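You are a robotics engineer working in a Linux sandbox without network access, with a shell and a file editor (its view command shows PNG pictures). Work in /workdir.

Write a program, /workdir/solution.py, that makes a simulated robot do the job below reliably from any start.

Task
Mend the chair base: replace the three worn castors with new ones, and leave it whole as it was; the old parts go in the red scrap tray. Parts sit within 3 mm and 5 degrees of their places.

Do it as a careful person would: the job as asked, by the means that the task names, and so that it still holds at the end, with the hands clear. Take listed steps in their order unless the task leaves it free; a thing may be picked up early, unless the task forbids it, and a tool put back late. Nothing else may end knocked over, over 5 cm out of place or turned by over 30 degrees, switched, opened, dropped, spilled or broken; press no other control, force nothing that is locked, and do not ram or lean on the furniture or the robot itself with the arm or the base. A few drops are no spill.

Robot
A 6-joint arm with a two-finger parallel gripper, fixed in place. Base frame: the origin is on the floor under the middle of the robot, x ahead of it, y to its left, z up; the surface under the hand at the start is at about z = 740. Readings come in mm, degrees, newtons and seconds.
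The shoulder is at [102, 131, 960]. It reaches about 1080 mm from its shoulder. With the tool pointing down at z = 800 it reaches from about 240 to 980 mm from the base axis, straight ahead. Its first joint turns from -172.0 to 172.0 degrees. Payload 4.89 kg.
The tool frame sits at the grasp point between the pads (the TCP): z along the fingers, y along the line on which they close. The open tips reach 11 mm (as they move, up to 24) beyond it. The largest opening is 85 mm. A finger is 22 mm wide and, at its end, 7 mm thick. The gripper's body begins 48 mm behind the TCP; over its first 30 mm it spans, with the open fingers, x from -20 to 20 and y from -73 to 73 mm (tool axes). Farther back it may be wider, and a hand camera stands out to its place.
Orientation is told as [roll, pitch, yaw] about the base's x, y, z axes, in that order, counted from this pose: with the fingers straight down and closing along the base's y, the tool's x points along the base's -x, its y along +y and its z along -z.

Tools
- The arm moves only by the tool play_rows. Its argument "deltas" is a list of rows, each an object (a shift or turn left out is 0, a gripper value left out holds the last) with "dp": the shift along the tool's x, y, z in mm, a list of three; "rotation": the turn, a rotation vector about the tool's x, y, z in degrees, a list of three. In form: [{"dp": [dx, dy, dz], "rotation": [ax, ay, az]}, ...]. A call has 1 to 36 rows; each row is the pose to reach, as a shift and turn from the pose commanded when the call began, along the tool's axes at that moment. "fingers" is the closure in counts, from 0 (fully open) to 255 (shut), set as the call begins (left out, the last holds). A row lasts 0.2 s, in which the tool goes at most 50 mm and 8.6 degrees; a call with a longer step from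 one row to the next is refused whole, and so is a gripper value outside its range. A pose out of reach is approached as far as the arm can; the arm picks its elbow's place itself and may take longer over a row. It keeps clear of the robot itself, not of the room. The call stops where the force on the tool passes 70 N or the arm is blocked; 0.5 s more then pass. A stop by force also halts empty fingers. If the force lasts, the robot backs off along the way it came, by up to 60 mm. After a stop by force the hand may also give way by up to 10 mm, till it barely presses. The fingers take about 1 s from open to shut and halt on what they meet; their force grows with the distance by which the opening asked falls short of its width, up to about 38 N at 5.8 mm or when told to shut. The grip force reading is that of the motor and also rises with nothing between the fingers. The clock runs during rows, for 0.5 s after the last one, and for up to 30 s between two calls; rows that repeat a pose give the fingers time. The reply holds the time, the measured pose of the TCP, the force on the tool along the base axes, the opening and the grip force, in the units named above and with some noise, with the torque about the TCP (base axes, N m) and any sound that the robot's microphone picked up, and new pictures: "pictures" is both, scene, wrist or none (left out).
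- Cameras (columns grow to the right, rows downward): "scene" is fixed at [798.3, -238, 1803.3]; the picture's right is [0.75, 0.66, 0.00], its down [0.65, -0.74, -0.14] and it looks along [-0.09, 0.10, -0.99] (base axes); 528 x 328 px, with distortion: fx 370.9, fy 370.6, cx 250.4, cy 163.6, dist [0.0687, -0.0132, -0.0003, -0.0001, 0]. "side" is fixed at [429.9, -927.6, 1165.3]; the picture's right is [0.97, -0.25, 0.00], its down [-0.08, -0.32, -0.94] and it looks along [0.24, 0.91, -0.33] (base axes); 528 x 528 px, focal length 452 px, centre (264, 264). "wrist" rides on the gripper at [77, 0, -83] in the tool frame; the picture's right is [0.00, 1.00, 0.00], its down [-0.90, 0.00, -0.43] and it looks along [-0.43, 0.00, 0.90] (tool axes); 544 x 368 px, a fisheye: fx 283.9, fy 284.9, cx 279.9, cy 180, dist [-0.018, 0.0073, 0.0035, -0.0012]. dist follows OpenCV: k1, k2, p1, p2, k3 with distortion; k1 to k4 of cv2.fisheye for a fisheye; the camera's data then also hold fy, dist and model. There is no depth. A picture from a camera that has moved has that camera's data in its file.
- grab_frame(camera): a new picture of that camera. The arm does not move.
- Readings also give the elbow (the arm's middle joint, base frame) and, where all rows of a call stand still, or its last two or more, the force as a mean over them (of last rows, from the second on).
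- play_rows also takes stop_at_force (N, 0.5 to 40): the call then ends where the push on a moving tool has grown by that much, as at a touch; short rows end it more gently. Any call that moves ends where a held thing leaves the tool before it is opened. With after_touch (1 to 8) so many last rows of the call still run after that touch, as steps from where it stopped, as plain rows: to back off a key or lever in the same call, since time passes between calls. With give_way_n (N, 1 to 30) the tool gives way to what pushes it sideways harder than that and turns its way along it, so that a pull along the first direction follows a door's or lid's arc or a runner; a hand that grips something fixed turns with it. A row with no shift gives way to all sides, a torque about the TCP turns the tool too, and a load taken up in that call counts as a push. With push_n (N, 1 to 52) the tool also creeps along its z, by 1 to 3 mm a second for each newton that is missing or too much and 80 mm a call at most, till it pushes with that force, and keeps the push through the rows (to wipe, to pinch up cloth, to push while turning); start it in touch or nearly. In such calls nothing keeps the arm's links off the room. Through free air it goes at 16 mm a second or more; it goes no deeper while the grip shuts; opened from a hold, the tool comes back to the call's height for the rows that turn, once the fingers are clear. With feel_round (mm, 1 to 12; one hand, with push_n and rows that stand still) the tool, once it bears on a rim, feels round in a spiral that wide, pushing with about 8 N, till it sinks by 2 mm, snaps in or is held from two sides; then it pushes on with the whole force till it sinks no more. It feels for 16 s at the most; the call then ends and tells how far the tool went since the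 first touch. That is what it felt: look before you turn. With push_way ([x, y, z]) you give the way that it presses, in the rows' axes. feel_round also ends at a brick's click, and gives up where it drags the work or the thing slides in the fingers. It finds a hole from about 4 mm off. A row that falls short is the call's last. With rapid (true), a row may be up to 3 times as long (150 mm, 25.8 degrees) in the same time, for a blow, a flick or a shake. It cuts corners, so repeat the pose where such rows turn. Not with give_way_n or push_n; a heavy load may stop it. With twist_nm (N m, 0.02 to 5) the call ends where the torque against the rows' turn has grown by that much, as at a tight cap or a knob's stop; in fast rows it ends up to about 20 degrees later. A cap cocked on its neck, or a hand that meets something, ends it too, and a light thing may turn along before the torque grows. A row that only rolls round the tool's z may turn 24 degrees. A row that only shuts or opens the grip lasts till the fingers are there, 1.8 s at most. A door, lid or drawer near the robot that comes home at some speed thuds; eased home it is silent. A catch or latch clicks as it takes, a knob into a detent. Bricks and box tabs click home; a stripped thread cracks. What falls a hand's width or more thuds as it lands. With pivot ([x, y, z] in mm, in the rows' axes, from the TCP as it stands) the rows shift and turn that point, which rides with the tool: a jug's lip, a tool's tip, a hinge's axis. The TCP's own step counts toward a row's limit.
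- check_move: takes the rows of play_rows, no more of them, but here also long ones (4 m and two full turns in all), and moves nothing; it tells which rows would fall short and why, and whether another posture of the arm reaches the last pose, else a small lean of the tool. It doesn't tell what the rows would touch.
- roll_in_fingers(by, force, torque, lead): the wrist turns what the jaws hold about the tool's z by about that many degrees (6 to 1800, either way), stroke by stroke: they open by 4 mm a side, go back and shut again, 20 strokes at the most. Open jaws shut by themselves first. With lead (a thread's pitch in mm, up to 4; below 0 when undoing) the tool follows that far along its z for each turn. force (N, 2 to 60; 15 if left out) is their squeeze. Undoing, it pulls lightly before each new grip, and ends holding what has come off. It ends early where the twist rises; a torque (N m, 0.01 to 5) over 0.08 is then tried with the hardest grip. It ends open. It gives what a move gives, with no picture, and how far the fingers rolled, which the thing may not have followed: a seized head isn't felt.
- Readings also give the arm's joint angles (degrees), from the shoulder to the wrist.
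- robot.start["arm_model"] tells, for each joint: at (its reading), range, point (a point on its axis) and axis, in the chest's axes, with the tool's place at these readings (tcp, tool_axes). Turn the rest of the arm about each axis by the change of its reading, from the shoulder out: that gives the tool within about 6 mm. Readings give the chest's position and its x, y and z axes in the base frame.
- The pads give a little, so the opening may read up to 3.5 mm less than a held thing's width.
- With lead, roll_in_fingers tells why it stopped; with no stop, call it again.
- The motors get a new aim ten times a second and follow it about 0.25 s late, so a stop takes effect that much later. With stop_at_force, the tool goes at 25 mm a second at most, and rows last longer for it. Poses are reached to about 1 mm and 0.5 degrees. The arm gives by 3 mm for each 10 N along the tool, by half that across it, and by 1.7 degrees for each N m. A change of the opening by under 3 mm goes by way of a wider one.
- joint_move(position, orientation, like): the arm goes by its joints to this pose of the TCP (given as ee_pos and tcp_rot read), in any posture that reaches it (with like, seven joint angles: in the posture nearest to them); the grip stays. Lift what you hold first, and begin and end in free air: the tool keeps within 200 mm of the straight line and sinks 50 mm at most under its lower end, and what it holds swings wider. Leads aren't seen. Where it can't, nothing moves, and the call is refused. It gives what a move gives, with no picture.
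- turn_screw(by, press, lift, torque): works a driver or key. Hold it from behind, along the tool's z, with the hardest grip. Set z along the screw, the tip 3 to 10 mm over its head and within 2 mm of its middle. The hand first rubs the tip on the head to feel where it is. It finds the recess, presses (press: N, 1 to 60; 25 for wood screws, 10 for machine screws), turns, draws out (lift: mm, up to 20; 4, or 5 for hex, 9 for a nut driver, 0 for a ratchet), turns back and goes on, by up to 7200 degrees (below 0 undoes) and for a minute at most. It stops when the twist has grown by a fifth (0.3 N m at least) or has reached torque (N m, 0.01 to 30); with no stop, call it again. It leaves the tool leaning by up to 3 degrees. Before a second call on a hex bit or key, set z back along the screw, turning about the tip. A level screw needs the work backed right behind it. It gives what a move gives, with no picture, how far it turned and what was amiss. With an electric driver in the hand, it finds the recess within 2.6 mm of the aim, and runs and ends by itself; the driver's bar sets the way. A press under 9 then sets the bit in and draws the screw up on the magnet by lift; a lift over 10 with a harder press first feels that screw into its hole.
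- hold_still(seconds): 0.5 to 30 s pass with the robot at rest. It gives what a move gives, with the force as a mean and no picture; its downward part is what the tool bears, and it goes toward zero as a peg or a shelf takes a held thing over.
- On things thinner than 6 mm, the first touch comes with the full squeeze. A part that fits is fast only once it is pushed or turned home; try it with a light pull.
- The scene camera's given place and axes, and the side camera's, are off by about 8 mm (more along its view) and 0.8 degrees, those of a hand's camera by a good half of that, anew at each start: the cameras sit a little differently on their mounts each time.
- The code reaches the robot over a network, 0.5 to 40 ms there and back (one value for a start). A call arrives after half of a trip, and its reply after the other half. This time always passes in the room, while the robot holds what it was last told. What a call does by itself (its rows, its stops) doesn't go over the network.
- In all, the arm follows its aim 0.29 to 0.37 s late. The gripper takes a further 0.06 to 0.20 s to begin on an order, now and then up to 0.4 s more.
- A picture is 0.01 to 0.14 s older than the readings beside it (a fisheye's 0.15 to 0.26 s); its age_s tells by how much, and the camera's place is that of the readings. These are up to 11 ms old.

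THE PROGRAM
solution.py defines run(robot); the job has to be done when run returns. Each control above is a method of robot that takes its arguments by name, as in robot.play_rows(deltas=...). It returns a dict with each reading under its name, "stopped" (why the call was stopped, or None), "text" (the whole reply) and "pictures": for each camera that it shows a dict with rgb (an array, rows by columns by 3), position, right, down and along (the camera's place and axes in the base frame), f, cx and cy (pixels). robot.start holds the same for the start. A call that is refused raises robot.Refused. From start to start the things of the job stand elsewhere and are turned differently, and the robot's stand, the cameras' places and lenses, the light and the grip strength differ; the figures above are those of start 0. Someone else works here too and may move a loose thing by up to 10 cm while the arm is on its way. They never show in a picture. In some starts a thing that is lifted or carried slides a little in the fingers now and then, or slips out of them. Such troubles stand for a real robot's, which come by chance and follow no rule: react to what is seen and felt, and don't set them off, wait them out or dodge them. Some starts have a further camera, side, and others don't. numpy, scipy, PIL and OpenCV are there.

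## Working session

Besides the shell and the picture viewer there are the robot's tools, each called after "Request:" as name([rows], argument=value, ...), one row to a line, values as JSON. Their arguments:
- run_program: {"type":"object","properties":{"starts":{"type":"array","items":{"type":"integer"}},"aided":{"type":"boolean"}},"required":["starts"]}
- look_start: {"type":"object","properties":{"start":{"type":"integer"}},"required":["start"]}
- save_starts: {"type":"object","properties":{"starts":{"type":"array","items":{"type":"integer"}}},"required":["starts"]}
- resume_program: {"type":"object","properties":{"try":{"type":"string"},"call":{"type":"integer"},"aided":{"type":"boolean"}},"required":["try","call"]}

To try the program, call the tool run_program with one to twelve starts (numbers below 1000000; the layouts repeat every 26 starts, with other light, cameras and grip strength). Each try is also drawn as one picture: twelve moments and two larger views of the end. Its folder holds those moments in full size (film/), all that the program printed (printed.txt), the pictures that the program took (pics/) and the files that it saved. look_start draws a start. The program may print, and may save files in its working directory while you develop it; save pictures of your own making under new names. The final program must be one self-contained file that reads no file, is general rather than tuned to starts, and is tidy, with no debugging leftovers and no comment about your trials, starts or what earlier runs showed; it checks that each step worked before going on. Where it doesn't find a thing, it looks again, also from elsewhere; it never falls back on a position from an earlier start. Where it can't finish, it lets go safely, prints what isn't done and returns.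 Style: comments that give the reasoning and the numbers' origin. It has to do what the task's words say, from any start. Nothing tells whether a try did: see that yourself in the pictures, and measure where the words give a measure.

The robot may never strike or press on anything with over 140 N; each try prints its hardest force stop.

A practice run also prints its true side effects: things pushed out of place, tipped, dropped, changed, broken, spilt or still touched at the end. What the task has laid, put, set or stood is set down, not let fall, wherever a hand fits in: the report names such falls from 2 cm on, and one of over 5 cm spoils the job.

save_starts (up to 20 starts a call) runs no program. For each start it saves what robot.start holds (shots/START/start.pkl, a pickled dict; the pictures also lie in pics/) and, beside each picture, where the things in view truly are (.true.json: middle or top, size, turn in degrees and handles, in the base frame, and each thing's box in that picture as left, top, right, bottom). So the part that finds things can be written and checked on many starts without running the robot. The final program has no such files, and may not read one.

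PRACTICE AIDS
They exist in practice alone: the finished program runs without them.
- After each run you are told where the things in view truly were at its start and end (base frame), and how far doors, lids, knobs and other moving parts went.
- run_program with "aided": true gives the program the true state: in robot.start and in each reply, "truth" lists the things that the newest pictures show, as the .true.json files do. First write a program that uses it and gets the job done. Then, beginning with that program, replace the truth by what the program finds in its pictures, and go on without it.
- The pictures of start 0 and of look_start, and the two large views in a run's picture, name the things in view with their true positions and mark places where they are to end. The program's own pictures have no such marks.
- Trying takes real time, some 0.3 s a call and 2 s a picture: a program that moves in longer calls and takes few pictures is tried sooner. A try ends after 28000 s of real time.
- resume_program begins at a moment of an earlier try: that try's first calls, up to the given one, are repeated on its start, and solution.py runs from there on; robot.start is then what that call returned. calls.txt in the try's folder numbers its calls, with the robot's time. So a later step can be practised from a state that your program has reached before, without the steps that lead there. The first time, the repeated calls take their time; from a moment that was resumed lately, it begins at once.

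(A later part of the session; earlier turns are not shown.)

```bash
cd /workdir && cat src/s4_find.py src/s5_scene.py
```

```text
# ---------------------------------------------------------------- finding things

def plane(middle, half, step, height):
    """A square grid of points at a height; rows run along y."""
    offsets = np.arange(-half, half + 0.1, step)
    x, y = np.meshgrid(middle[0] + offsets, middle[1] + offsets)
    return np.stack([x, y, np.full_like(x, height)], -1)


def best_matches(evidence, grid, step, size, stencil, angles, count=1):
    """The poses at which stencil(x, y), turned by one of the angles, best matches a map of evidence."""
    local = plane((0, 0), step * np.ceil(size / step), step, 0)
    scores = []
    for angle in angles:
        q = local @ turn(angle * Z)
        kernel = stencil(q[..., 0], q[..., 1]).astype(np.float32)
        kernel = np.maximum(kernel, 0) / kernel[kernel > 0].sum() - np.minimum(kernel, 0) / kernel[kernel < 0].sum()
        scores.append(cv2.filter2D(evidence.astype(np.float32), -1, kernel, borderType=cv2.BORDER_REPLICATE))
    scores = np.array(scores)
    found = []
    for _ in range(count):
        k, row, column = np.unravel_index(scores.argmax(), scores.shape)
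        found.append((scores[k, row, column], pose(grid[row, column], turn(angles[k] * Z))))
        scores[:, np.linalg.norm(grid - grid[row, column], axis=-1) < 100] = -1
    return found


def find_star(view, middle, half, table, count=1):
    """Likely poses of the chair base: five dark legs with brighter ground beside them."""
    def legs(x, y):
        radius = np.hypot(x, y)
        aside = abs(radius * np.sin(np.radians((np.degrees(np.arctan2(y, x)) + 36) % 72 - 36)))
        return ((aside < 12) * 1.0 - ((aside > 30) & (aside < 50))) * ((radius > 70) & (radius < 215))

    grid = plane(middle, half, 6, table + 80)
    dark = 1 - np.clip(view.sample(view.bright, view.pixels(grid)) / view.level, 0.3, 0.9)
    dark[~view.sees(grid)] = 0.3
    return [(score, shifted(T, -80 * Z)) for score, T in
            best_matches(dark, grid, 6, 215, legs, np.arange(0, 72, 3), count)]


def is_red(rgb):
    return (rgb[..., 1] < 0.5 * rgb[..., 0]) & (rgb[..., 0] > 0.2)


def is_wood(rgb):
    red, green, blue = np.moveaxis(rgb, -1, 0)
    return (red > 0.6) & (green > 0.58 * red) & (green < 0.87 * red) & (blue < 0.68 * red)


def is_bare(rgb):
    """Table, in the light or in a soft shadow."""
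    return (rgb.min(-1) > 0.82 * rgb.max(-1)) & (rgb.max(-1) > 0.5)


def table_colour(view, base):
    """The table's colour in this picture, read between the legs; it takes out the colour cast."""
    ring = apply(base.pose, [r * heading(a) for r in range(110, 330, 20) for a in range(0, 360, 8)])
    rgb = view.sample(view.rgb, view.pixels(ring[view.sees(ring, base.solids())]))
    rgb = rgb[(rgb.min(1) > 0.62 * rgb.max(1)) & (rgb.max(1) > 0.6 * view.level)]
    return np.median(rgb, 0) if len(rgb) > 20 else view.white


def colour_map(views, grid, test, hiding):
    """For each grid point: the share of the views in which it passes the test, and how many saw it."""
    passed, seen = np.zeros(grid.shape[:-1]), np.zeros(grid.shape[:-1])
    for view in views:
        ok = view.sees(grid, hiding)
        passed += ok & test(view.sample(view.rgb, view.pixels(grid)) / view.white)
        seen += ok
    return passed / np.maximum(seen, 1), seen


def find_block(views, base, hiding, test, size, shape, bulk):
    """The tray or the rack, by its colour and size; None if nothing fits."""
    def slab(x, y):
        beyond = np.maximum(abs(x) - size[0], abs(y) - size[1])
        return (beyond < 0) * 1.0 - ((beyond > 8) & (beyond < 30))

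    grid = plane(base.place, 720, 6, base.place[2] + size[2])
    share = colour_map(views, grid, test, hiding)[0]
    score, T = best_matches(share ** 2, grid, 6, size[0] + 45, slab, np.arange(0, 180, 4))[0]
    if score < 0.3:
        return None
    body = Body(shifted(T, -size[2] * Z), shape, bulk)
    fit([body], views, hiding, (8, 5, 3, 2), ON_TABLE)
    return body


def darkness(view, points, solids):
    """1 where the picture is black as a new castor, -1 where clearly not, 0 where it cannot tell.

    Lit black plastic has up to 60 % of the table's brightness, as a shadow has, but it is bluer.
    """
    flat = points.reshape(-1, 3)
    rgb = view.sample(view.rgb, view.pixels(flat)) / view.white
    dark = np.clip((0.55 - rgb.max(1) - 6 * np.clip(rgb[:, 0] - rgb[:, 2], -0.02, 0.1)) / 0.15, -1, 1)
    ok = view.sees(flat, [s for s in solids if s.tone in (Solid.PALE, Solid.WARM)])
    ok[ok] = np.isinf(first_hit([s for s in solids if s.tone in (Solid.DARK, None)], view.eye,
                                unit(flat[ok] - view.eye)))
    return (dark * ok).reshape(points.shape[:-1]), ok.reshape(points.shape[:-1])


def dark_spots(views, middle, half, table, solids):
    """Places, likeliest first, that are black from all sides without a known reason."""
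    grids = np.array([plane(middle, half, 6, table + height) for height in (28, 56)])     # on table and rack
    disc = cv2.getStructuringElement(cv2.MORPH_ELLIPSE, (9, 9)).astype(np.float32)
    votes = np.zeros(grids.shape[:-1])
    for view in views:
        for k, dark in enumerate(darkness(view, grids, solids)[0]):
            share = cv2.filter2D(dark, -1, disc / disc.sum())
            votes[k] += np.minimum(share, 2 * share)
    spots = []
    while votes.max() > 0.6 and len(spots) < 10:
        spots.append(grids[np.unravel_index(votes.argmax(), votes.shape)])
        votes[np.linalg.norm((grids - spots[-1])[..., :2], axis=-1) < 42] = 0
    return spots


def lying(tilt, yaw, lean=0.0):
    """The axes of a castor rolled by tilt from stem-down; with no lean its axle is level."""
    return turn(yaw * Z) @ turn(lean * X) @ turn(-tilt * Y)


@functools.lru_cache(maxsize=None)
def attitudes():
    """Attitudes to try, finely those in which a castor rests, and its origin's height in each."""
    rests = [(tilt, 0) for tilt in (12, *RESTS, 95, 175)] + [(40, 16), (40, -16), (0, 90), (0, -90)]
    turns = [lying(tilt, yaw, lean) for tilt, lean in rests for yaw in range(0, 360, 10)]
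    turns += [lying(tilt, yaw, lean) for lean in (-60, -30, 0, 30, 60)
              for yaw in range(0, 360, 30) for tilt in range(0, 360, 30)]
    turns = np.array(turns)
    return turns, 1 - (CASTOR_SKIN @ turns[:, 2].T).min(0)


CELL, SHADOW, SLIDE = 2.0, 48, 18   # mm a cell; cells across a castor's shadow; cells it is slid each way


def patch(view, middle, size):
    """The points of a square of cells through middle that faces the camera, and its axes."""
    ahead = unit(middle - view.eye)
    first = unit(np.cross(ahead, X if abs(ahead[0]) < 0.8 else Y))
    axes = np.column_stack([first, np.cross(ahead, first), ahead])
    offsets = (np.arange(size) - size // 2) * CELL
    return middle + offsets[None, :, None] * axes[:, 0] + offsets[:, None, None] * axes[:, 1], axes


def shadows(view, middle, axes, turns):
    """The castor's black parts, at middle in each attitude, drawn on such a square."""
    masks = np.zeros((len(turns), SHADOW, SHADOW), np.uint8)
    far = np.linalg.norm(middle - view.eye)
    for solid in NEW_SHAPE[:5]:
        q = solid.corners @ (axes.T @ turns).transpose(0, 2, 1)
        # OpenCV fills half a cell beyond the corners that it is given.
        flat = q[..., :2] * far / (far + q[..., 2:]) / CELL
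        flat -= 0.5 * unit(flat - flat.mean(1, keepdims=True))
        for mask, corners in zip(masks, (16 * (flat + SHADOW // 2)).astype(np.int32)):
            cv2.fillConvexPoly(mask, cv2.convexHull(corners), 255, cv2.LINE_AA, 4)
    return masks.astype(np.float32) / 255


def blackness(T, views, solids):
    """How black the pictures are where a new castor at T would be, from -1 (not at all) to 1."""
    gained = possible = 0
    for view in views:
        points, axes = patch(view, T[:3, 3], SHADOW)
        (dark, known), mask = darkness(view, points, solids), shadows(view, T[:3, 3], axes, T[None, :3, :3])[0]
        gained += (dark * mask).sum()
        possible += (known * mask).sum()
    return gained / max(possible, 150)


def evidence(view, points, solids):
    """A map whose sum over a shadow is high where that covers black and ends on sharp edges.

    The sum of a field's divergence over an area is its flow across the area's outline.
    """
    dark, known = darkness(view, points, solids)
    bright = view.sample(view.bright, view.pixels(points)) / view.level
    slope = np.array(np.gradient(bright))
    slope *= cv2.erode(known.astype(np.uint8), np.ones((3, 3))) / np.hypot(np.hypot(*slope), 0.08)
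    flow = np.gradient(slope[0], axis=0) + np.gradient(slope[1], axis=1)
    return (dark + 15 * flow).astype(np.float32)


def guesses(spot, views, solids, table, count):
    """Castor poses near a spot that fit the pictures best; no two of them alike."""
    turns, heights = attitudes()
    steps = np.arange(-22, 23, 2.0)
    # It lies on the table, or higher up where the rack or the tray bears it.
    moves = box(steps, steps, (0, 5, 11, 19, 28))
    rise = table + heights - spot[2]
    total = np.zeros((len(turns), len(moves)), np.float32)
    for view in views:
        points, axes = patch(view, spot, SHADOW + 2 * SLIDE)
        windows = np.lib.stride_tricks.sliding_window_view(evidence(view, points, solids), (SHADOW, SHADOW))
        scores = shadows(view, spot, axes, turns).reshape(len(turns), -1) @ windows.reshape(-1, SHADOW ** 2).T
        column, row = (np.clip(np.round((moves @ axes[:, k] + rise[:, None] * axes[2, k]) / CELL).astype(np.int32),
                               -SLIDE, SLIDE) + SLIDE for k in (0, 1))
        total += np.take_along_axis(scores, row * (2 * SLIDE + 1) + column, 1)
    found = []
    for k in np.argsort(-total.max(1)):
        T = pose(spot + moves[total[k].argmax()] + rise[k] * Z, turns[k])
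        if all(apart(T, other)[1] > 30 for other in found):
            found.append(T)
            if len(found) == count:
                break
    return found


def find_castor(spot, views, solids, table, count=6):
    """The new castor that best explains the pictures near a spot, with its merit (0 to 1)."""
    solids = [s for s in solids if any(
        np.linalg.norm(np.cross(s.middle - v.eye, unit(spot - v.eye))) < s.radius + 120 for v in views)]
    best = (0.0, None)
    for T in guesses(spot, views, solids, table, count):
        castor = Body(T, NEW_SHAPE, CASTOR_BULK)
        fit([castor], views, solids, (5, 4, 3, 2, 2))
        merit = support(castor, views, solids)[0] * np.clip(blackness(castor.pose, views, solids) / 0.6, 0, 1)
        # It cannot be sunk into the table.
        merit *= np.exp(min(apply(castor.pose, CASTOR_SKIN)[:, 2].min() - table + 3, 0) / 5)
        if merit > best[0]:
            best = (merit, castor)
    return best


def find_seated(place, views, others):
    """The castor, black or grey, whose stem stands at place (at its axle's height); None if there is none."""
    # Whichever way it faces, its wheels cover the stem's axis.
    dark, known = np.sum([darkness(view, place + box(*[(-4, 4)] * 3), others) for view in views], axis=(0, 2))
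    shape = NEW_SHAPE if dark > 0.2 * known else WORN_SHAPE
    tries = [Body(pose(place, turn(yaw * Z)) @ pose(-STEM_X * X), shape, CASTOR_BULK) for yaw in range(0, 360, 15)]
    near = [s for s in others if np.linalg.norm(s.middle - place) < s.radius + 120]
    castor = max(tries, key=lambda c: support(c, views, near, 2.5)[0])
    fit([castor], views, others, (4, 3, 2), UPRIGHT)
    return castor if support(castor, views, others)[0] > 0.45 else None


# ---------------------------------------------------------------- the work place

class Scene:
    """What is known of the table and the things on it, and the moves that look at them."""

    def __init__(self, arm):
        self.arm = arm
        self.stand = placed(STAND, pose(arm.kinematics.base))
        self.base = self.tray = self.rack = None
        self.castors = []       # all castors but the one in the hand
        self.seats = []         # the pose of each socket's castor as it was found
        self.bare = None        # open places on the table

    @property
    def table(self):
        return TABLE if self.base is None else self.base.place[2]

    def seat_of(self, castor):
        """The seat whose socket the castor's stem stands in, or None."""
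        tip = apply(castor.pose, STEM_TIP)
        return next((s for s in self.seats if np.linalg.norm(apply(s, STEM_TIP) - tip) < STEM_DEPTH), None)

    def in_tray(self, castor):
        return bool((abs(apply(inverse(self.tray.pose), castor.place)) < TRAY - (15, 15, 0)).all())

    def bodies(self, skip=None):
        return [b for b in (self.base, self.tray, self.rack, *self.castors) if b is not None and b is not skip]

    def solids(self, skip=None):
        """What hides things. The tray is open, so its walls stand in for its outline."""
        walls = [Solid(s.corners, Solid.WARM, s.faces) for s in self.tray.obstacles()] if self.tray else []
        return self.stand + [s for b in self.bodies(skip) for s in (walls if b is self.tray else b.solids())]

    def obstacles(self, skip=None):
        return self.stand[:2] + [s for b in self.bodies(skip) for s in b.obstacles()]

    def room(self, poses, width=OPEN, held=None, skip=None):
        return self.arm.room(poses, width, self.obstacles(skip), self.table, held)

    def strain(self, tools):
        """A cost for each tool pose: for leaning, for nearness to a joint's limit, and for straying.

        The room is known to be free only over the table, so the wrist is best kept within 560 mm of
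        the hub. A cost of 1 is about what a second grasp is worth.
        """
        _, spare, links = self.arm.kinematics.solve(tools)
        lean = np.degrees(np.arccos(np.clip(-tools[:, 2, 2], -1, 1)))
        wrist = links[:, :5]
        stray = (np.linalg.norm(wrist[..., :2] - self.base.place[:2], axis=2) + wrist[..., 3]).max(1)
        cost = 0.5 * (lean / 55) ** 2 + np.maximum(12 - spare, 0) / 15 + np.maximum(stray - 560, 0) / 15
        return np.where((spare > 4) & (lean < 73), cost, np.inf)

    def effort(self, tools):
        """Roughly the seconds that it takes to get to each of the poses."""
        q = self.arm.kinematics.solve(np.concatenate([[self.arm.aim], tools]))[0]
        distance = np.linalg.norm(tools[:, :3, 3] - self.arm.aim[:3, 3], axis=1)
        return np.maximum(abs(q[1:] - q[0]).max(1) / 40, distance / 200)

    def route(self, start, goal, width, held=None, skip=None):
        """Stations from start to goal, over the lowest way that keeps 18 mm clear; None if there is none."""
        obstacles = self.obstacles(skip)
        ends = self.arm.room([start, goal], width, obstacles, self.table, held)
        if ends[1] < 0:
            return None
        low, high = sorted((start[2, 3], goal[2, 3]))
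        ways = [[goal]]
        for height in sorted([high, *(h for h in self.table + np.arange(120, 400, 30) if h > low + 10)]):
            ways.append([shifted(T, max(height - T[2, 3], 0) * Z) for T in (start, goal)] + [goal])
        # At the end of its reach the arm cannot rise, so there the way leads in over the base first.
        hub = self.base.place if self.base else goal[:3, 3]
        inward = unit((self.arm.kinematics.base - hub) * (1, 1, 0))
        middle = pose(hub * (1, 1, 0) + 60 * inward + (self.table + 260) * Z, turn(bearing(-inward) * Z) @ Arm.DOWN)
        ends_moved = [[shifted(T, rise * Z - back * T[:3, 2]) for T in (start, goal)]
                      for back in (0, 50, 100) for rise in (0, 50, 100)]
        ways += [[a, b, goal] for a, b in ends_moved] + [[a, middle, b, goal] for a, b in ends_moved]
        for way in ways:
            path = self.arm.kinematics.path([start] + way)
            to_ends = np.array([path[:, :3, 3] - T[:3, 3] for T in (start, goal)])
            # Near an end that lies closer to something, the way need only be as clear as that end.
            need = ends[:, None] - 1.5 + 0.15 * np.maximum(np.linalg.norm(to_ends, axis=2) - 30, 0)
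            # Loose things may have been moved, so away from its ends the way stays above them all.
            floor = np.array([start[2, 3], goal[2, 3]])[:, None] - 1 + 0.5 * np.linalg.norm(to_ends[..., :2], axis=2)
            if (path[:, 2, 3] < np.minimum(floor.min(0), self.table + 118)).any():
                continue
            if (self.arm.room(path, width, obstacles, self.table, held) >= np.minimum(need.min(0), 18)).all():
                return way
        return None

    def travel(self, goal, held=None):
        way = self.route(self.arm.aim, goal, self.arm.width, held)
        if way is None:
            raise Trouble('there is no free way')
        self.arm.go(way, speed=200 if held is None else 140)

    # ------------------------------------------------------------ looking

    def view(self):
        view = self.arm.view()
        view.white = table_colour(view, self.base)
        return view

    def viewpoints(self, target, distance):
        """Tool poses, clear of everything, from which the hand camera faces the target."""
        ways = [Z] + [np.cos(np.radians(e)) * heading(a) + np.sin(np.radians(e)) * Z
                      for e, step in ((75, 45), (60, 30), (47, 20), (35, 20)) for a in range(0, 360, step)]
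        cameras = []
        for way in ways:
            for angle in range(0, 360, 30):
                right = unit(np.cross(-way, np.cross(heading(angle), -way)))
                # The target sits 8 degrees above the picture's middle, away from the fingers.
                axes = np.column_stack([right, np.cross(-way, right), -way]) @ turn(-8 * X)
                cameras.append(pose(target + distance * way, axes))
        cameras = np.array(cameras)
        tools = cameras @ inverse(self.arm.camera)
        ok = (tools[:, 2, 2] < -0.6) & (tools[:, 2, 3] > self.table + 112) & (self.strain(tools) < 0.9)
        if ok.any():
            ok[ok] = self.room(tools[ok]) > 24
        return tools[ok], cameras[ok]

    def look_from(self, tools, merits):
        """A picture from the best of the poses that can be got to."""
        for k in np.argsort(-merits)[:8]:
            way = self.route(self.arm.aim, tools[k], self.arm.width)
            if way is not None:
                self.arm.go(way, speed=200)
                return self.view()
        raise Trouble('there is no place to look from')

    def look_round(self, target, count, distance=230, skip=None, views=()):
        """More pictures of the target, from well-spread directions in which little hides it."""
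        views = list(views)
        tools, cameras = (np.concatenate(part) for part in
                          zip(*(self.viewpoints(target, distance + more) for more in (0, 70))))
        if len(tools) == 0:
            return self.look_round(target, count, distance + 140, skip, views) if distance < 450 else views
        eyes, each = np.unique(cameras[:, :3, 3].round(), axis=0, return_inverse=True)
        solids = self.solids(skip)
        dark = [s for s in solids if s.tone in (Solid.DARK, None)]
        points = target + np.concatenate([box(*[(-22, 0, 22)] * 3), lathe([(42, 0)], sides=8)])
        shown = []
        for eye in eyes:
            rays, far = unit(points - eye), np.linalg.norm(points - eye, axis=1)
            free, on_dark = first_hit(solids, eye, rays) > far - 15, np.isfinite(first_hit(dark, eye, rays))
            shown.append(np.mean(free * (1 - 0.7 * on_dark)) * (distance / far.mean()) ** 0.5)
        ways = unit(cameras[:, :3, 3] - target)
        for _ in range(count):
            nearest = np.max([ways @ unit(v.eye - target) for v in views] or [0 * ways[:, 0]], axis=0)
            spread = np.minimum(np.degrees(np.arccos(np.clip(nearest, -1, 1))) / 50, 1)
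            views.append(self.look_from(tools, np.array(shown)[each.ravel()] * spread - 0.04 * self.effort(tools)))
        return views

    def overview(self, turned=0.0):
        """A picture from above each gap between the legs, or above each leg if turned by 36.

        The hand faces outwards for each, which shows the table's rim and the camera's mounting error.
        """
        views = []
        far_side = bearing(self.base.place)
        for angle in far_side + np.sort((bearing(self.base.pose[:3, 0]) + 36 + turned - far_side + 72 * np.arange(5)) % 360):
            out = heading(angle)
            target = self.base.place + 210 * out
            tools, cameras = self.viewpoints(target, 400)
            if len(tools):
                steep = unit(cameras[:, :3, 3] - target) @ unit(Z + 0.2 * out)
                views.append(self.look_from(tools, 4 * steep - cameras[:, :3, 1] @ out - 0.03 * self.effort(tools)))
        return views

    def find_base(self):
        """Finds the chair base in the fixed camera, and makes sure of it from above."""
        for aside in (0, 1, -1):
            if aside:
                # The arm may have hidden it.
                self.base = None
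                self.travel(pose(480 * heading(55 * aside) + (TABLE + 380) * Z, turn(55 * aside * Z) @ Arm.DOWN))
            for _, T in find_star(self.arm.view('scene'), (0, 0), 1200, TABLE, 2):
                self.base = Body(T, BASE_SHAPE)
                tools, cameras = self.viewpoints(T[:3, 3], 460)
                if len(tools) == 0:
                    continue
                view = self.look_from(tools, -3 * cameras[:, 2, 2] - 0.03 * self.effort(tools))
                self.base.pose = find_star(view, T[:3, 3], 330, TABLE)[0][1]
                fit([self.base], [view], [], (8, 5, 3), ON_TABLE)
                share, count = support(self.base, [view], [], 2.5)
                if share > 0.45 and count > 150:
                    return view
        raise Trouble('the chair base was not found')

    def find_all_seated(self, views):
        places = apply(self.base.pose, [LEG_LENGTH * heading(72 * k) + SEATED * Z for k in range(5)])
        return [c for c in (find_seated(place, views, self.base.solids()) for place in places) if c is not None]

    def survey(self):
        """Measures the base and the hand camera's mount together, then finds everything else."""
        views = [self.find_base()] + self.overview()
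        for turned in (36, 18, None):
            fit([self.base], views, [], (6, 4, 3, 2), UPRIGHT, True)
            self.castors = self.find_all_seated(views)
            if len(self.castors) == 5:
                break
            if turned is None:
                raise Trouble('the five castors of the base were not made out')
            views += self.overview(turned)
        # From above, height cannot be told from the camera's offset; slanting close views settle it.
        nearest = min(self.castors, key=lambda c: np.linalg.norm(c.place[:2]))
        views += self.look_round(nearest.place - 20 * Z, 3, 220, nearest)
        fit([self.base] + self.castors, views, [], (4, 3, 2, 2), UPRIGHT, True)
        for castor in self.castors:
            # The socket's place is known better from the whole base than from one castor.
            angle = bearing(apply(inverse(self.base.pose), apply(castor.pose, STEM_TIP)))
            socket = apply(self.base.pose, LEG_LENGTH * heading(72 * round(angle / 72)) + SEATED * Z)
            self.seats.append(pose(socket, castor.pose[:3, :3]) @ pose(-STEM_X * X))
        self.find_loose(views)

    def find_loose(self, views):
        hiding = self.solids()
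        self.tray = find_block(views, self.base, hiding, is_red, TRAY, TRAY_SHAPE, TRAY_BULK)
        self.rack = find_block(views, self.base, hiding, is_wood, RACK, RACK_SHAPE, None)
        for spot in dark_spots(views, self.base.place, 560, self.table, self.solids()):
            if sum(not c.worn for c in self.castors) >= 5:
                break
            if any(np.linalg.norm(c.place - spot) < 42 for c in self.castors):
                continue
            seeing = [v for v in views if v.sees(spot[None], self.solids()[:15])[0]]
            merit, castor = find_castor(spot, seeing, self.solids(), self.table)
            if merit < 0.7 or len(seeing) < 3:
                merit, castor = find_castor(spot, self.look_round(spot, 3), self.solids(), self.table)
            if merit > 0.55:
                self.castors.append(castor)
        grid = plane(self.base.place, 420, 6, self.table)
        share, seen = colour_map(views, grid, is_bare, self.solids())
        # Each of these lies at least 70 mm from the table's rim.
        bare = cv2.morphologyEx(((share > 0.6) | (seen == 0)).astype(np.uint8), cv2.MORPH_CLOSE, np.ones((5, 5)))
        inner = (cv2.distanceTransform(bare, cv2.DIST_L2, 3) > 70 / 6) & (seen > 1)
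        self.bare = grid[::4, ::4][inner[::4, ::4]]
```

```bash
cd /workdir && cat src/s6_plan.py dev/p1.py dev/lib.py dev/rec.py dev/top.py dev/p3.py dev/o2.py
```

```text
# ---------------------------------------------------------------- planning

Grip = collections.namedtuple('Grip', 'tool width cost')       # tool: its pose in the castor's frame
Plan = collections.namedtuple('Plan', 'cost grip opening way_out target')
STAND_OFF = 60.0        # the hand comes in, and leaves, along its own axis over this length
LET_GO = 9              # the fingers open by this much to leave a castor
SURE = 0.9              # grips that cost less than this hold a castor steadily enough to fit it


@functools.lru_cache(maxsize=None)
def grips():
    """Ways to hold a castor. Across the wheels' faces is best, across the hood's two lips next.

    Across the treads or on the stem it may swivel, but those grips let the hand into tight corners.
    """
    pinches = [(Y, 0 * Z, 46, 10, (0, 7, 14), 0.0), (X, -3 * Z, 60, 10, (0, 6, 11), 0.5)]
    rims = np.concatenate([s.corners for s in NEW_SHAPE[:3]])
    for angle in range(0, 180, 15):
        across = turn(angle * Y) @ X
        low, high = (rims @ across).min(), (rims @ across).max()
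        pinches += [(across, across * (low + high) / 2 + y * Y, 2 * round((high - low) / 2), 15, (0, 10), 1.0)
                    for y in (-19, 0, 19)]
        pinches += [(heading(angle), STEM_TIP + 10 * Z, 11, 15, (5, 16), 1.2)]
    found = []
    for closing, middle, width, step, backs, cost in pinches:
        first = unit(np.cross(closing, Y if abs(closing[1]) < 0.9 else X))
        for angle, side, back in itertools.product(range(0, 360, step), (1, -1), backs):
            along = turn(angle * closing) @ first
            tool = pose(middle - back * along, np.column_stack([np.cross(side * closing, along), side * closing, along]))
            # The pads, 22 mm wide and reaching 17 mm beyond the TCP, must cover part of a wheel.
            if abs(middle[1] + (14 - back) * along[1] * (middle[1] * along[1] < 0)) < 20:
                found.append(Grip(tool, width, cost + 0.3 * (back / backs[-1]) ** 2))
    gaps = [clearance(carried(g.tool[None], hand_balls(g.width + 8)), CASTOR_BULK)[0] for g in found]
    return [grip for grip, gap in zip(found, gaps) if gap > 1.5]


def tightness(gap):
    """The cost of passing this close; parts are placed to about 1 mm, so under 2 mm is ruled out."""
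    return np.where(gap > 2, 1.5 * np.exp(-(np.maximum(gap, 2) - 2) / 2.5), np.inf)


def shows_stem(grip, camera):
    eye = (grip.tool @ camera)[:3, 3]
    return bool(np.isinf(first_hit(NEW_SHAPE[:5], eye, unit(STEM_TIP + 6 * Z - eye)[None])[0]))


class Planner:
    """Chooses how to take a castor and where to bring it. Targets are castor poses with costs."""

    def __init__(self, scene, castor=None):
        self.scene, self.castor = scene, castor
        self.obstacles = scene.obstacles(castor)
        self.grasps = None

    def least(self, tools, moves):
        """The least gap of the hand over the moves, each a width, a rise and a way back along its axis."""
        gaps = np.full(len(tools), FAR)
        for width, rise, back in moves:
            ok = np.flatnonzero(gaps > 1)
            if len(ok):
                poses = pose(rise * Z) @ tools[ok] @ pose(-back * Z)
                gaps[ok] = np.minimum(gaps[ok], self.scene.arm.room(poses, width, self.obstacles, self.scene.table))
        return gaps

    def coming_in(self, tools, width, opening):
        return self.least(tools, [(opening, 0, back) for back in np.linspace(0, STAND_OFF, 6)] + [(width, 0, 0)])

    def castor_gaps(self, poses, obstacles=None):
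        return clearance(carried(poses, balls(CASTOR_SKIN, 0)), self.obstacles if obstacles is None else obstacles)

    def free_grasps(self):
        """The grips that the hand can get to, each with its cost and the opening to come in with."""
        if self.grasps is None:
            self.grasps = []
            for width in {grip.width for grip in grips()}:
                family = [grip for grip in grips() if grip.width == width]
                tools = self.castor.pose @ np.array([grip.tool for grip in family])
                costs = np.tile(self.scene.strain(tools) + [grip.cost for grip in family], (2, 1))
                # A wide opening forgives more, a narrow one needs less room.
                for row, more, penalty in ((0, 9, 0.2), (1, 20, 0)):
                    ok = np.isfinite(costs[0])
                    costs[row, ~ok] = np.inf
                    costs[row, ok] += penalty + tightness(self.coming_in(tools[ok], width, width + more))
                self.grasps += [(cost.min(), grip, width + (9, 20)[cost.argmin()])
                                for cost, grip in zip(costs.T, family) if np.isfinite(cost.min())]
        return self.grasps

    def way_out(self, tool, grip):
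        """Stations on which the held castor comes free: up, back, or first sideways from under a leg."""
        if self.scene.seat_of(self.castor) is not None:
            # The stem begins inside its socket, so only the hand's room counts.
            free = self.least(tool[None], [(grip.width, rise, 0) for rise in (15, 30, 45)])[0] > 2
            return [shifted(tool, 45 * Z)] if free else None
        lifted = shifted(tool, 3 * Z)
        ways = [[shifted(tool, 50 * Z)]] + [[lifted, shifted(lifted, 55 * unit(rise * Z - tool[:3, 2]))] for rise in (1, 0)]
        ways += [[lifted, shifted(lifted, far * heading(a)), shifted(lifted, far * heading(a) + 50 * Z)]
                 for far in (15, 30, 55) for a in range(0, 360, 30)]
        best = (1.0, None)
        for way in ways:
            path = self.scene.arm.kinematics.path([tool] + way, gap=6)
            gaps = self.castor_gaps(path @ inverse(grip.tool))
            # It may begin in touch with something, but has to come away from it.
            gone = np.linalg.norm(path[:, :3, 3] - tool[:3, 3], axis=1)
            spare = (gaps - np.minimum(gaps[0] - 4 + 0.15 * gone, 0)).min()
            if spare > best[0]:
                spare = min(spare, self.least(path, [(grip.width, 0, 0)]).min() - 0.5)
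                best = max(best, (spare, way), key=lambda pair: pair[0])
            if best[0] > 3.5:
                break
        return best[1]

    def landing(self, grip, targets, limit=np.inf):
        """The cost and pose of the best target that this grip can be lowered onto and can leave."""
        poses, costs = targets
        tools = poses @ grip.tool
        hand = hand_balls(grip.width + LET_GO)
        ok = np.flatnonzero(tools[:, 2, 2] < -0.29)
        ok = ok[(tools[ok, 2, :3] @ hand[:, :3].T - hand[:, 3]).min(1) + tools[ok, 2, 3] > self.scene.table + 3]
        best = (limit, None)
        if len(ok) == 0:
            return best
        poses, tools = poses[ok], tools[ok]
        costs = costs[ok] + self.scene.strain(tools) + 0.02 * self.scene.effort(tools)
        order = np.argsort(costs)
        for first in range(0, min(len(order), 400), 25):
            some = order[first:first + 25]
            some = some[costs[some] < best[0] - 0.1]
            if len(some) == 0:
                break
            gaps = self.coming_in(tools[some], grip.width, grip.width + LET_GO)
            gaps[gaps > 2] = np.minimum(gaps[gaps > 2], self.least(
                tools[some[gaps > 2]], [(grip.width, rise, 0) for rise in (15, 30, 45, 60)]))
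            total = costs[some] + tightness(gaps)
            if total.min() < best[0]:
                best = (total.min(), poses[some[total.argmin()]])
        return best

    def plan(self, targets, extra=lambda grip: 0.0):
        """The cheapest grasp from which the castor gets to one of the targets; None if there is none."""
        options = [(cost + extra(grip), grip, opening) for cost, grip, opening in self.free_grasps()]
        best = Plan(np.inf, None, None, None, None)
        for count, (cost, grip, opening) in enumerate(sorted(options, key=lambda option: option[0])):
            # The longer the search has gone on, the more a further option has to promise.
            if cost + targets[1].min(initial=np.inf) >= best.cost - 0.01 * count:
                break
            more, target = self.landing(grip, targets, best.cost - cost)
            way_out = None if target is None else self.way_out(self.castor.pose @ grip.tool, grip)
            if way_out and self.scene.route(way_out[-1], shifted(target, 45 * Z) @ grip.tool, grip.width,
                                            inverse(grip.tool), self.castor):
                best = Plan(cost + more, grip, opening, way_out, target)
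        return best if best.grip else None

    def free_seats(self):
        taken = [self.scene.seat_of(c) for c in self.scene.castors if c is not self.castor]
        seats = [seat for seat in self.scene.seats if not any(seat is other for other in taken)]
        return np.array(seats).reshape(-1, 4, 4), np.zeros(len(seats))

    def resting(self, places, costs, yaws, obstacles, gap):
        """Targets: the castor at rest on each place in each attitude, where nothing is over or near it.

        An attitude costs the more, the further its stem is from pointing down.
        """
        rests = [(lying(tilt, 0), height, cost) for (tilt, height), cost in zip(RESTS.items(), (0, 0.6, 2, 2.5))]
        rests += [(lying(0, 0, lean), CASTOR_WIDTH / 2, 2) for lean in (90, -90)]
        turned = np.array([pose(height * Z, turn(yaw * Z) @ axes) for axes, height, _ in rests for yaw in yaws])
        poses = (np.array([pose(p) for p in places]).reshape(-1, 1, 4, 4) @ turned).reshape(-1, 4, 4)
        costs = np.add.outer(costs, np.repeat([cost for *_, cost in rests], len(yaws))).ravel()
        for rise in (0, 35, 70):
            if len(poses):
                gaps = self.castor_gaps(pose(rise * Z) @ poses, obstacles)
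                poses, costs = poses[gaps > gap], (costs + 0.5 * np.exp(-(gaps - gap) / 4) * (rise == 0))[gaps > gap]
        return poses, costs

    def tray_places(self, to_come):
        """Places in the tray. While more castors are to come, those that leave most room cost least."""
        tray = self.scene.tray
        places = box(np.arange(-104, 105, 13), (-30, -16, 0, 16, 30), [TRAY_FLOOR])
        # Its own floor is no obstacle to what rests on it.
        obstacles = [s for s in self.obstacles if s.high[2] > self.scene.table + TRAY_FLOOR + 1]
        poses, costs = self.resting(apply(tray.pose, places), np.zeros(len(places)),
                                    bearing(tray.pose[:3, 0]) + np.arange(0, 360, 30), obstacles, 4)
        easy = poses[costs < 0.55]
        if to_come and len(easy):
            # Two castors need 70 mm between their middles for a finger to fit in between.
            middles = [apply(T, (3, 0, -8)) for T in poses], [apply(T, (3, 0, -8)) for T in easy]
            costs = costs + 3 * (cdist(*middles) < 75).mean(1)
        return poses, costs

    def table_places(self, near):
        """Open places on the table, within easy reach, from which a castor can be taken anew."""
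        places = self.scene.bare
        lowest = np.min([s.distance(places + height * Z) for s in self.obstacles for height in (20, 80, 140)], axis=0)
        reach = np.linalg.norm(places[:, :2], axis=1)
        costs = (np.maximum(100 - lowest, 0) / 30 + np.maximum(abs(reach - 620) - 130, 0) / 100
                 + np.linalg.norm(places - near, axis=1) / 1000)
        chosen = []
        for k in np.argsort(costs):
            if len(chosen) < 12 and all(np.linalg.norm(places[k] - places[other]) > 60 for other in chosen):
                chosen.append(k)
        return self.resting(places[chosen], costs[chosen], np.arange(0, 360, 30), self.obstacles, 10)
from lib import *
import glob
def truth_scene(i,sign=1):
    T={}
    for f in glob.glob(f'/workdir/shots/{i}/pics/*.true.json'):
        for t in json.load(open(f))['things']:
            if 'centre' in t: T[(t['name'],tuple(t['centre']))]=t
    arm=Arm(Fake(shot(i))); sc=Scene(arm)
    seated=[t for t in T.values() if t['name'] in('castor','worn castor') and t['centre'][2]>840]
    hub=np.mean([t['centre'] for t in seated],0)+18*heading(seated[0]['yaw']); hub[2]=740
    d=np.array(seated[0]['centre'])+18*heading(seated[0]['yaw'])-hub
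    sc.base=Body(pose(hub,turn(bearing(d)*Z)),BASE_SHAPE)
    for t in seated: sc.castors.append(Body(pose(np.array(t['centre'])+17.5*Z,turn(t['yaw']*Z)),WORN_SHAPE if 'worn' in t['name'] else NEW_SHAPE,CASTOR_BULK))
    sc.seats=[c.pose for c in sc.castors]
    for t in T.values():
        if t['name']=='red scrap tray': sc.tray=Body(pose((*t['centre'][:2],740),turn(t['yaw']*Z)),TRAY_SHAPE,TRAY_BULK)
        if t['name']=='castor rack': sc.rack=Body(pose((*t['centre'][:2],740),turn((t['yaw']+90)*Z)),RACK_SHAPE)
        if t['name']=='castor' and t['centre'][2]<840:
            if t['tilt']==90: R=lying(0,t['yaw'],90*sign)
            elif t['tilt']==43: R=lying(40.8,t['yaw']+sign*13.4,16*sign); R=turn((t['yaw']-bearing(R[:,0]))*Z)@R
            else: R=lying(t['tilt'],t['yaw']+(180 if t['tilt']>90 else 0))
            sc.castors.append(Body(pose(np.array(t['centre'])+16.5*R[:,2]+.7*Z,R),NEW_SHAPE,CASTOR_BULK))
    v=View(shot(i)['pictures']['scene']); v.white=table_colour(v,sc.base); hid=sc.base.solids()
    if sc.tray is None: sc.tray=find_block([v],sc.base,hid,is_red,TRAY,TRAY_SHAPE,TRAY_BULK)
    if sc.rack is None: sc.rack=find_block([v],sc.base,hid,is_wood,RACK,RACK_SHAPE,None)
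    g=plane((0,0),420,24,0).reshape(-1,3); g=g[(abs(g[:,1])<220)&(g[:,0]<350)]
    sc.bare=apply(pose(hub,turn(seated[0]['yaw']*Z)),g)
    return sc
def lean(T): return np.degrees(np.arccos(-T[2,2]))
def say(c,p): return 'none' if p is None else 'c%.1f w%d/%d lean %.0f>%.0f out%d tilt>%.0f'%(p.cost,p.grip.width,p.opening,lean(c.pose@p.grip.tool),lean(p.target@p.grip.tool),len(p.way_out),np.degrees(np.arccos(p.target[2,2])))
if __name__=='__main__':
  t0=time.time(); print(len(grips()),time.time()-t0)
  for i in map(int,sys.argv[2:]):
    sc=truth_scene(i,int(sys.argv[1])); t0=time.time(); out=[]
    worn=sorted([c for c in sc.castors if c.worn],key=lambda c:np.linalg.norm(c.place-sc.tray.place))
    for n,c in enumerate(worn):
        P=Planner(sc,c); p=P.plan(P.tray_places(2-n),lambda g:0 if g.cost<SURE else np.inf); out.append('none' if p is None else '%.1f'%p.cost)
        if p: c.pose=p.target
        else: sc.castors.remove(c)
    print(i,'worn',out,'%.1fs'%(time.time()-t0),flush=True)
    for step in range(9):
        loose=[c for c in sc.castors if not c.worn and sc.seat_of(c) is None]
        if not loose: break
        t0=time.time(); opts=[]
        for c in loose:
            P=Planner(sc,c); p=P.plan(P.free_seats(),lambda g:.5*(not shows_stem(g,sc.arm.camera)) if g.cost<SURE else np.inf)
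            if p: opts.append((p.cost,c,p))
            if p is None or p.cost>2:
                q=P.plan(P.table_places(c.place))
                if q: opts.append((q.cost+1,c,q))
        if not opts: print('    STUCK',[(np.degrees(np.arccos(c.pose[2,2])).round(),c.place.round()) for c in loose]); break
        _,c,p=min(opts,key=lambda o:o[0])
        if p.cost>1 or p.target[2,2]<.99: print('    tilt %3.0f r %3.0f:'%(np.degrees(np.arccos(c.pose[2,2])),np.linalg.norm((c.place-sc.base.place)[:2])),say(c,p),'g%.1f'%p.grip.cost,'%.1fs'%(time.time()-t0),flush=True)
        c.pose=p.target
import glob as _g, sys, pickle, time, json
sys.path.insert(0,'/workdir/dev')
for _f in sorted(_g.glob('/workdir/src/s[0-9]*.py')): exec(compile(open(_f).read(),_f,'exec'))
from sheet import sheet,gam
np.set_printoptions(precision=2,suppress=True,linewidth=160)
def tcp(d): return pose(d['ee_pos'],Rotation.from_euler('xyz',d['tcp_rot'],degrees=True).as_matrix()@Arm.DOWN)
def draw(v,solids,others=(),s=2,im=None,reach=2):
    if im is None: im=cv2.resize(gam(np.asarray(v.lens['rgb'])[:,:,::-1]),None,fx=s,fy=s,interpolation=cv2.INTER_CUBIC)
    p,n,t=outline(v,solids,others)
    if len(p):
        off,cl=edges(v,p,n,t,reach)
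        for q,o,c in zip(v.pixels(p),off,cl): cv2.circle(im,(int((q[0]+.5)*s),int((q[1]+.5)*s)),1 if s>1.5 else 0,(0,255,0) if abs(o)<1 and c>.15 else (0,0,255),-1)
    return im
class Fake:
    class Refused(Exception): pass
    def __init__(s,start): s.start=start
def shot(i): return pickle.load(open(f'/workdir/shots/{i}/start.pkl','rb'))
def load(run):
    L=pickle.load(open(f'/workdir/runs/{run}/log.pkl','rb')); arm=Arm(Fake(L[0])); V=[]
    for n,d in enumerate(L[1:],1):
        if 'ee_pos' in d: arm.read(d)
        elif 'wrist' in d.get('pictures',{}):
            v=View(d['pictures']['wrist'],arm.mount,placed(finger_shapes(round(arm.width))+PALM,arm.pose)); v.tool=arm.pose; v.width=arm.width; v.truth=d.get('truth'); v.call=n; V.append(v)
    return L,arm,V
def tell(T):
    R=T[:3,:3]; return '%s yaw %.0f tilt %.1f lean %.0f'%((T[:3,3]-16.5*R[:,2]).round(1),bearing(R[:,0]),np.degrees(np.arccos(R[2,2])),np.degrees(np.arcsin(R[2,1])))


import pickle, time, traceback
class Recorder:
    def __init__(s, robot):
        s.r = robot; s.start = robot.start; s.Refused = robot.Refused; s.log = [robot.start]
    def __getattr__(s, name):
        def call(**kw):
            d = getattr(s.r, name)(**kw); s.log.append(d); return d
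        return call
    def save(s):
        pickle.dump(s.log, open('log.pkl', 'wb'))
from p1 import *
def top(sc,extra=(),s=0.55,half=(330,470),pts=()):
    R=turn((bearing(sc.seats[0][:3,0])+90)*Z); hub=sc.base.place
    im=np.full((int(2*half[1]*s),int(2*half[0]*s),3),225,np.uint8)
    px=lambda p:(((np.asarray(p)-hub)@R)[...,:2]*(s,-s)+(half[0]*s,half[1]*s)).astype(np.int32)
    def dr(solids,col,fill=True):
        for so in solids:
            h=cv2.convexHull(px(so.corners))
            if fill: cv2.fillConvexPoly(im,h,col)
            cv2.polylines(im,[h],True,(0,0,0) if fill else col,1)
    if sc.tray: dr(sc.tray.solids(),(90,90,230))
    if sc.rack: dr(sc.rack.solids(),(110,180,220))
    for c in sc.castors:
        if sc.seat_of(c) is None: dr(sorted(c.solids(),key=lambda s:s.middle[2]),(170,170,170) if c.worn else (110,110,110))
    dr(sc.base.solids(),(200,60,0),False)
    for c in sc.castors:
        if sc.seat_of(c) is not None: dr(c.obstacles()[:1],(0,160,0),False)
    dr(extra,(255,0,255),False)
    for p in pts: cv2.circle(im,tuple(map(int,px(p))),1,(0,120,0),-1)
    for c in sc.castors:
        if sc.seat_of(c) is None and not c.worn: cv2.putText(im,'%.0f'%np.degrees(np.arccos(c.pose[2,2])),tuple(map(int,px(c.place)+(16,14))),0,.4,(0,0,200),1)
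    return im
if __name__=='__main__':
    ids=list(map(int,sys.argv[1:])); sheet([top(truth_scene(i)) for i in ids],'a.png',5,ids)
from top import *
ims=[]
for i in map(int,sys.argv[1:]):
    sc=truth_scene(i); out=[]; ex=[]; t0=time.time()
    worn=sorted([c for c in sc.castors if c.worn],key=lambda c:np.linalg.norm(c.place-sc.tray.place))
    for n,c in enumerate(worn):
        P=Planner(sc,c); T=P.tray_places(2-n); p=P.plan(T,lambda g:0 if g.cost<SURE else np.inf); out.append('none' if p is None else '%.1f'%p.cost)
        if p: c.pose=p.target
    print(i,out,len(T[0]),time.time()-t0)
    im=top(sc,s=1.0,pts=T[0][T[1]<1,:3,3]); ims.append(im[:420,100:])
sheet(ims,'a.png',3,sys.argv[1:])
from lib import *
def truths(V):
    return {(t['name'],tuple(t['centre'])):t for v in V for t in v.truth if 'centre' in t}
def setup(run):
    L,arm,V=load(run); sc=Scene(arm); TT=truths(V)
    seated=[t for t in TT.values() if 'castor' in t['name'] and t['centre'][2]>840]
    loose=[t for t in TT.values() if t['name']=='castor' and t['centre'][2]<840]
    hub=np.mean([t['centre'] for t in seated],0)+18*heading(seated[0]['yaw']); hub[2]=740
    d=np.array(seated[0]['centre'])+18*heading(seated[0]['yaw'])-hub
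    sc.base=Body(pose(hub,turn(bearing(d)*Z)),BASE_SHAPE)
    for t in seated: sc.castors.append(Body(pose(np.array(t['centre'])+16.5*Z,turn(t['yaw']*Z)),WORN_SHAPE if 'worn' in t['name'] else NEW_SHAPE,CASTOR_BULK))
    for t in TT.values():
        if t['name']=='red scrap tray': sc.tray=Body(pose((*t['centre'][:2],740),turn(t['yaw']*Z)),TRAY_SHAPE,TRAY_BULK)
        if t['name']=='castor rack': sc.rack=Body(pose((*t['centre'][:2],740),turn((t['yaw']+90)*Z)),RACK_SHAPE)
    return L,arm,V,sc,seated,loose
RUNS=['009_start%d'%k for k in (27,28,32,33,38,39,42)]
if __name__=='__main__':
  for run in RUNS:
    for sel in ('ov','ov+3','all'):
        L,arm,V,sc,seated,loose=setup(run); t=time.time()
        true=[b.pose for b in [sc.base]+sc.castors]
        W={'ov':V[:6],'ov+3':V[:6]+V[-3:],'all':V}[sel]
        fit([sc.base],W,[],(6,4),UPRIGHT,True)
        fit([sc.base]+sc.castors,W,[],(4,3,2,2),UPRIGHT,True)
        print(run,sel,'mount',arm.mount[0][:3,3],turn_of(arm.mount[0][:3,:3]),'base',sc.base.place-true[0][:3,3],'%.2f'%turn_of(true[0][:3,:3].T@sc.base.pose[:3,:3])[2],'cast',np.mean([c.place-T[:3,3] for c,T in zip(sc.castors,true[1:])],0),np.array([turn_of(T[:3,:3].T@c.pose[:3,:3])[2] for c,T in zip(sc.castors,true[1:])]).round(1),'%.1fs'%(time.time()-t))
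```

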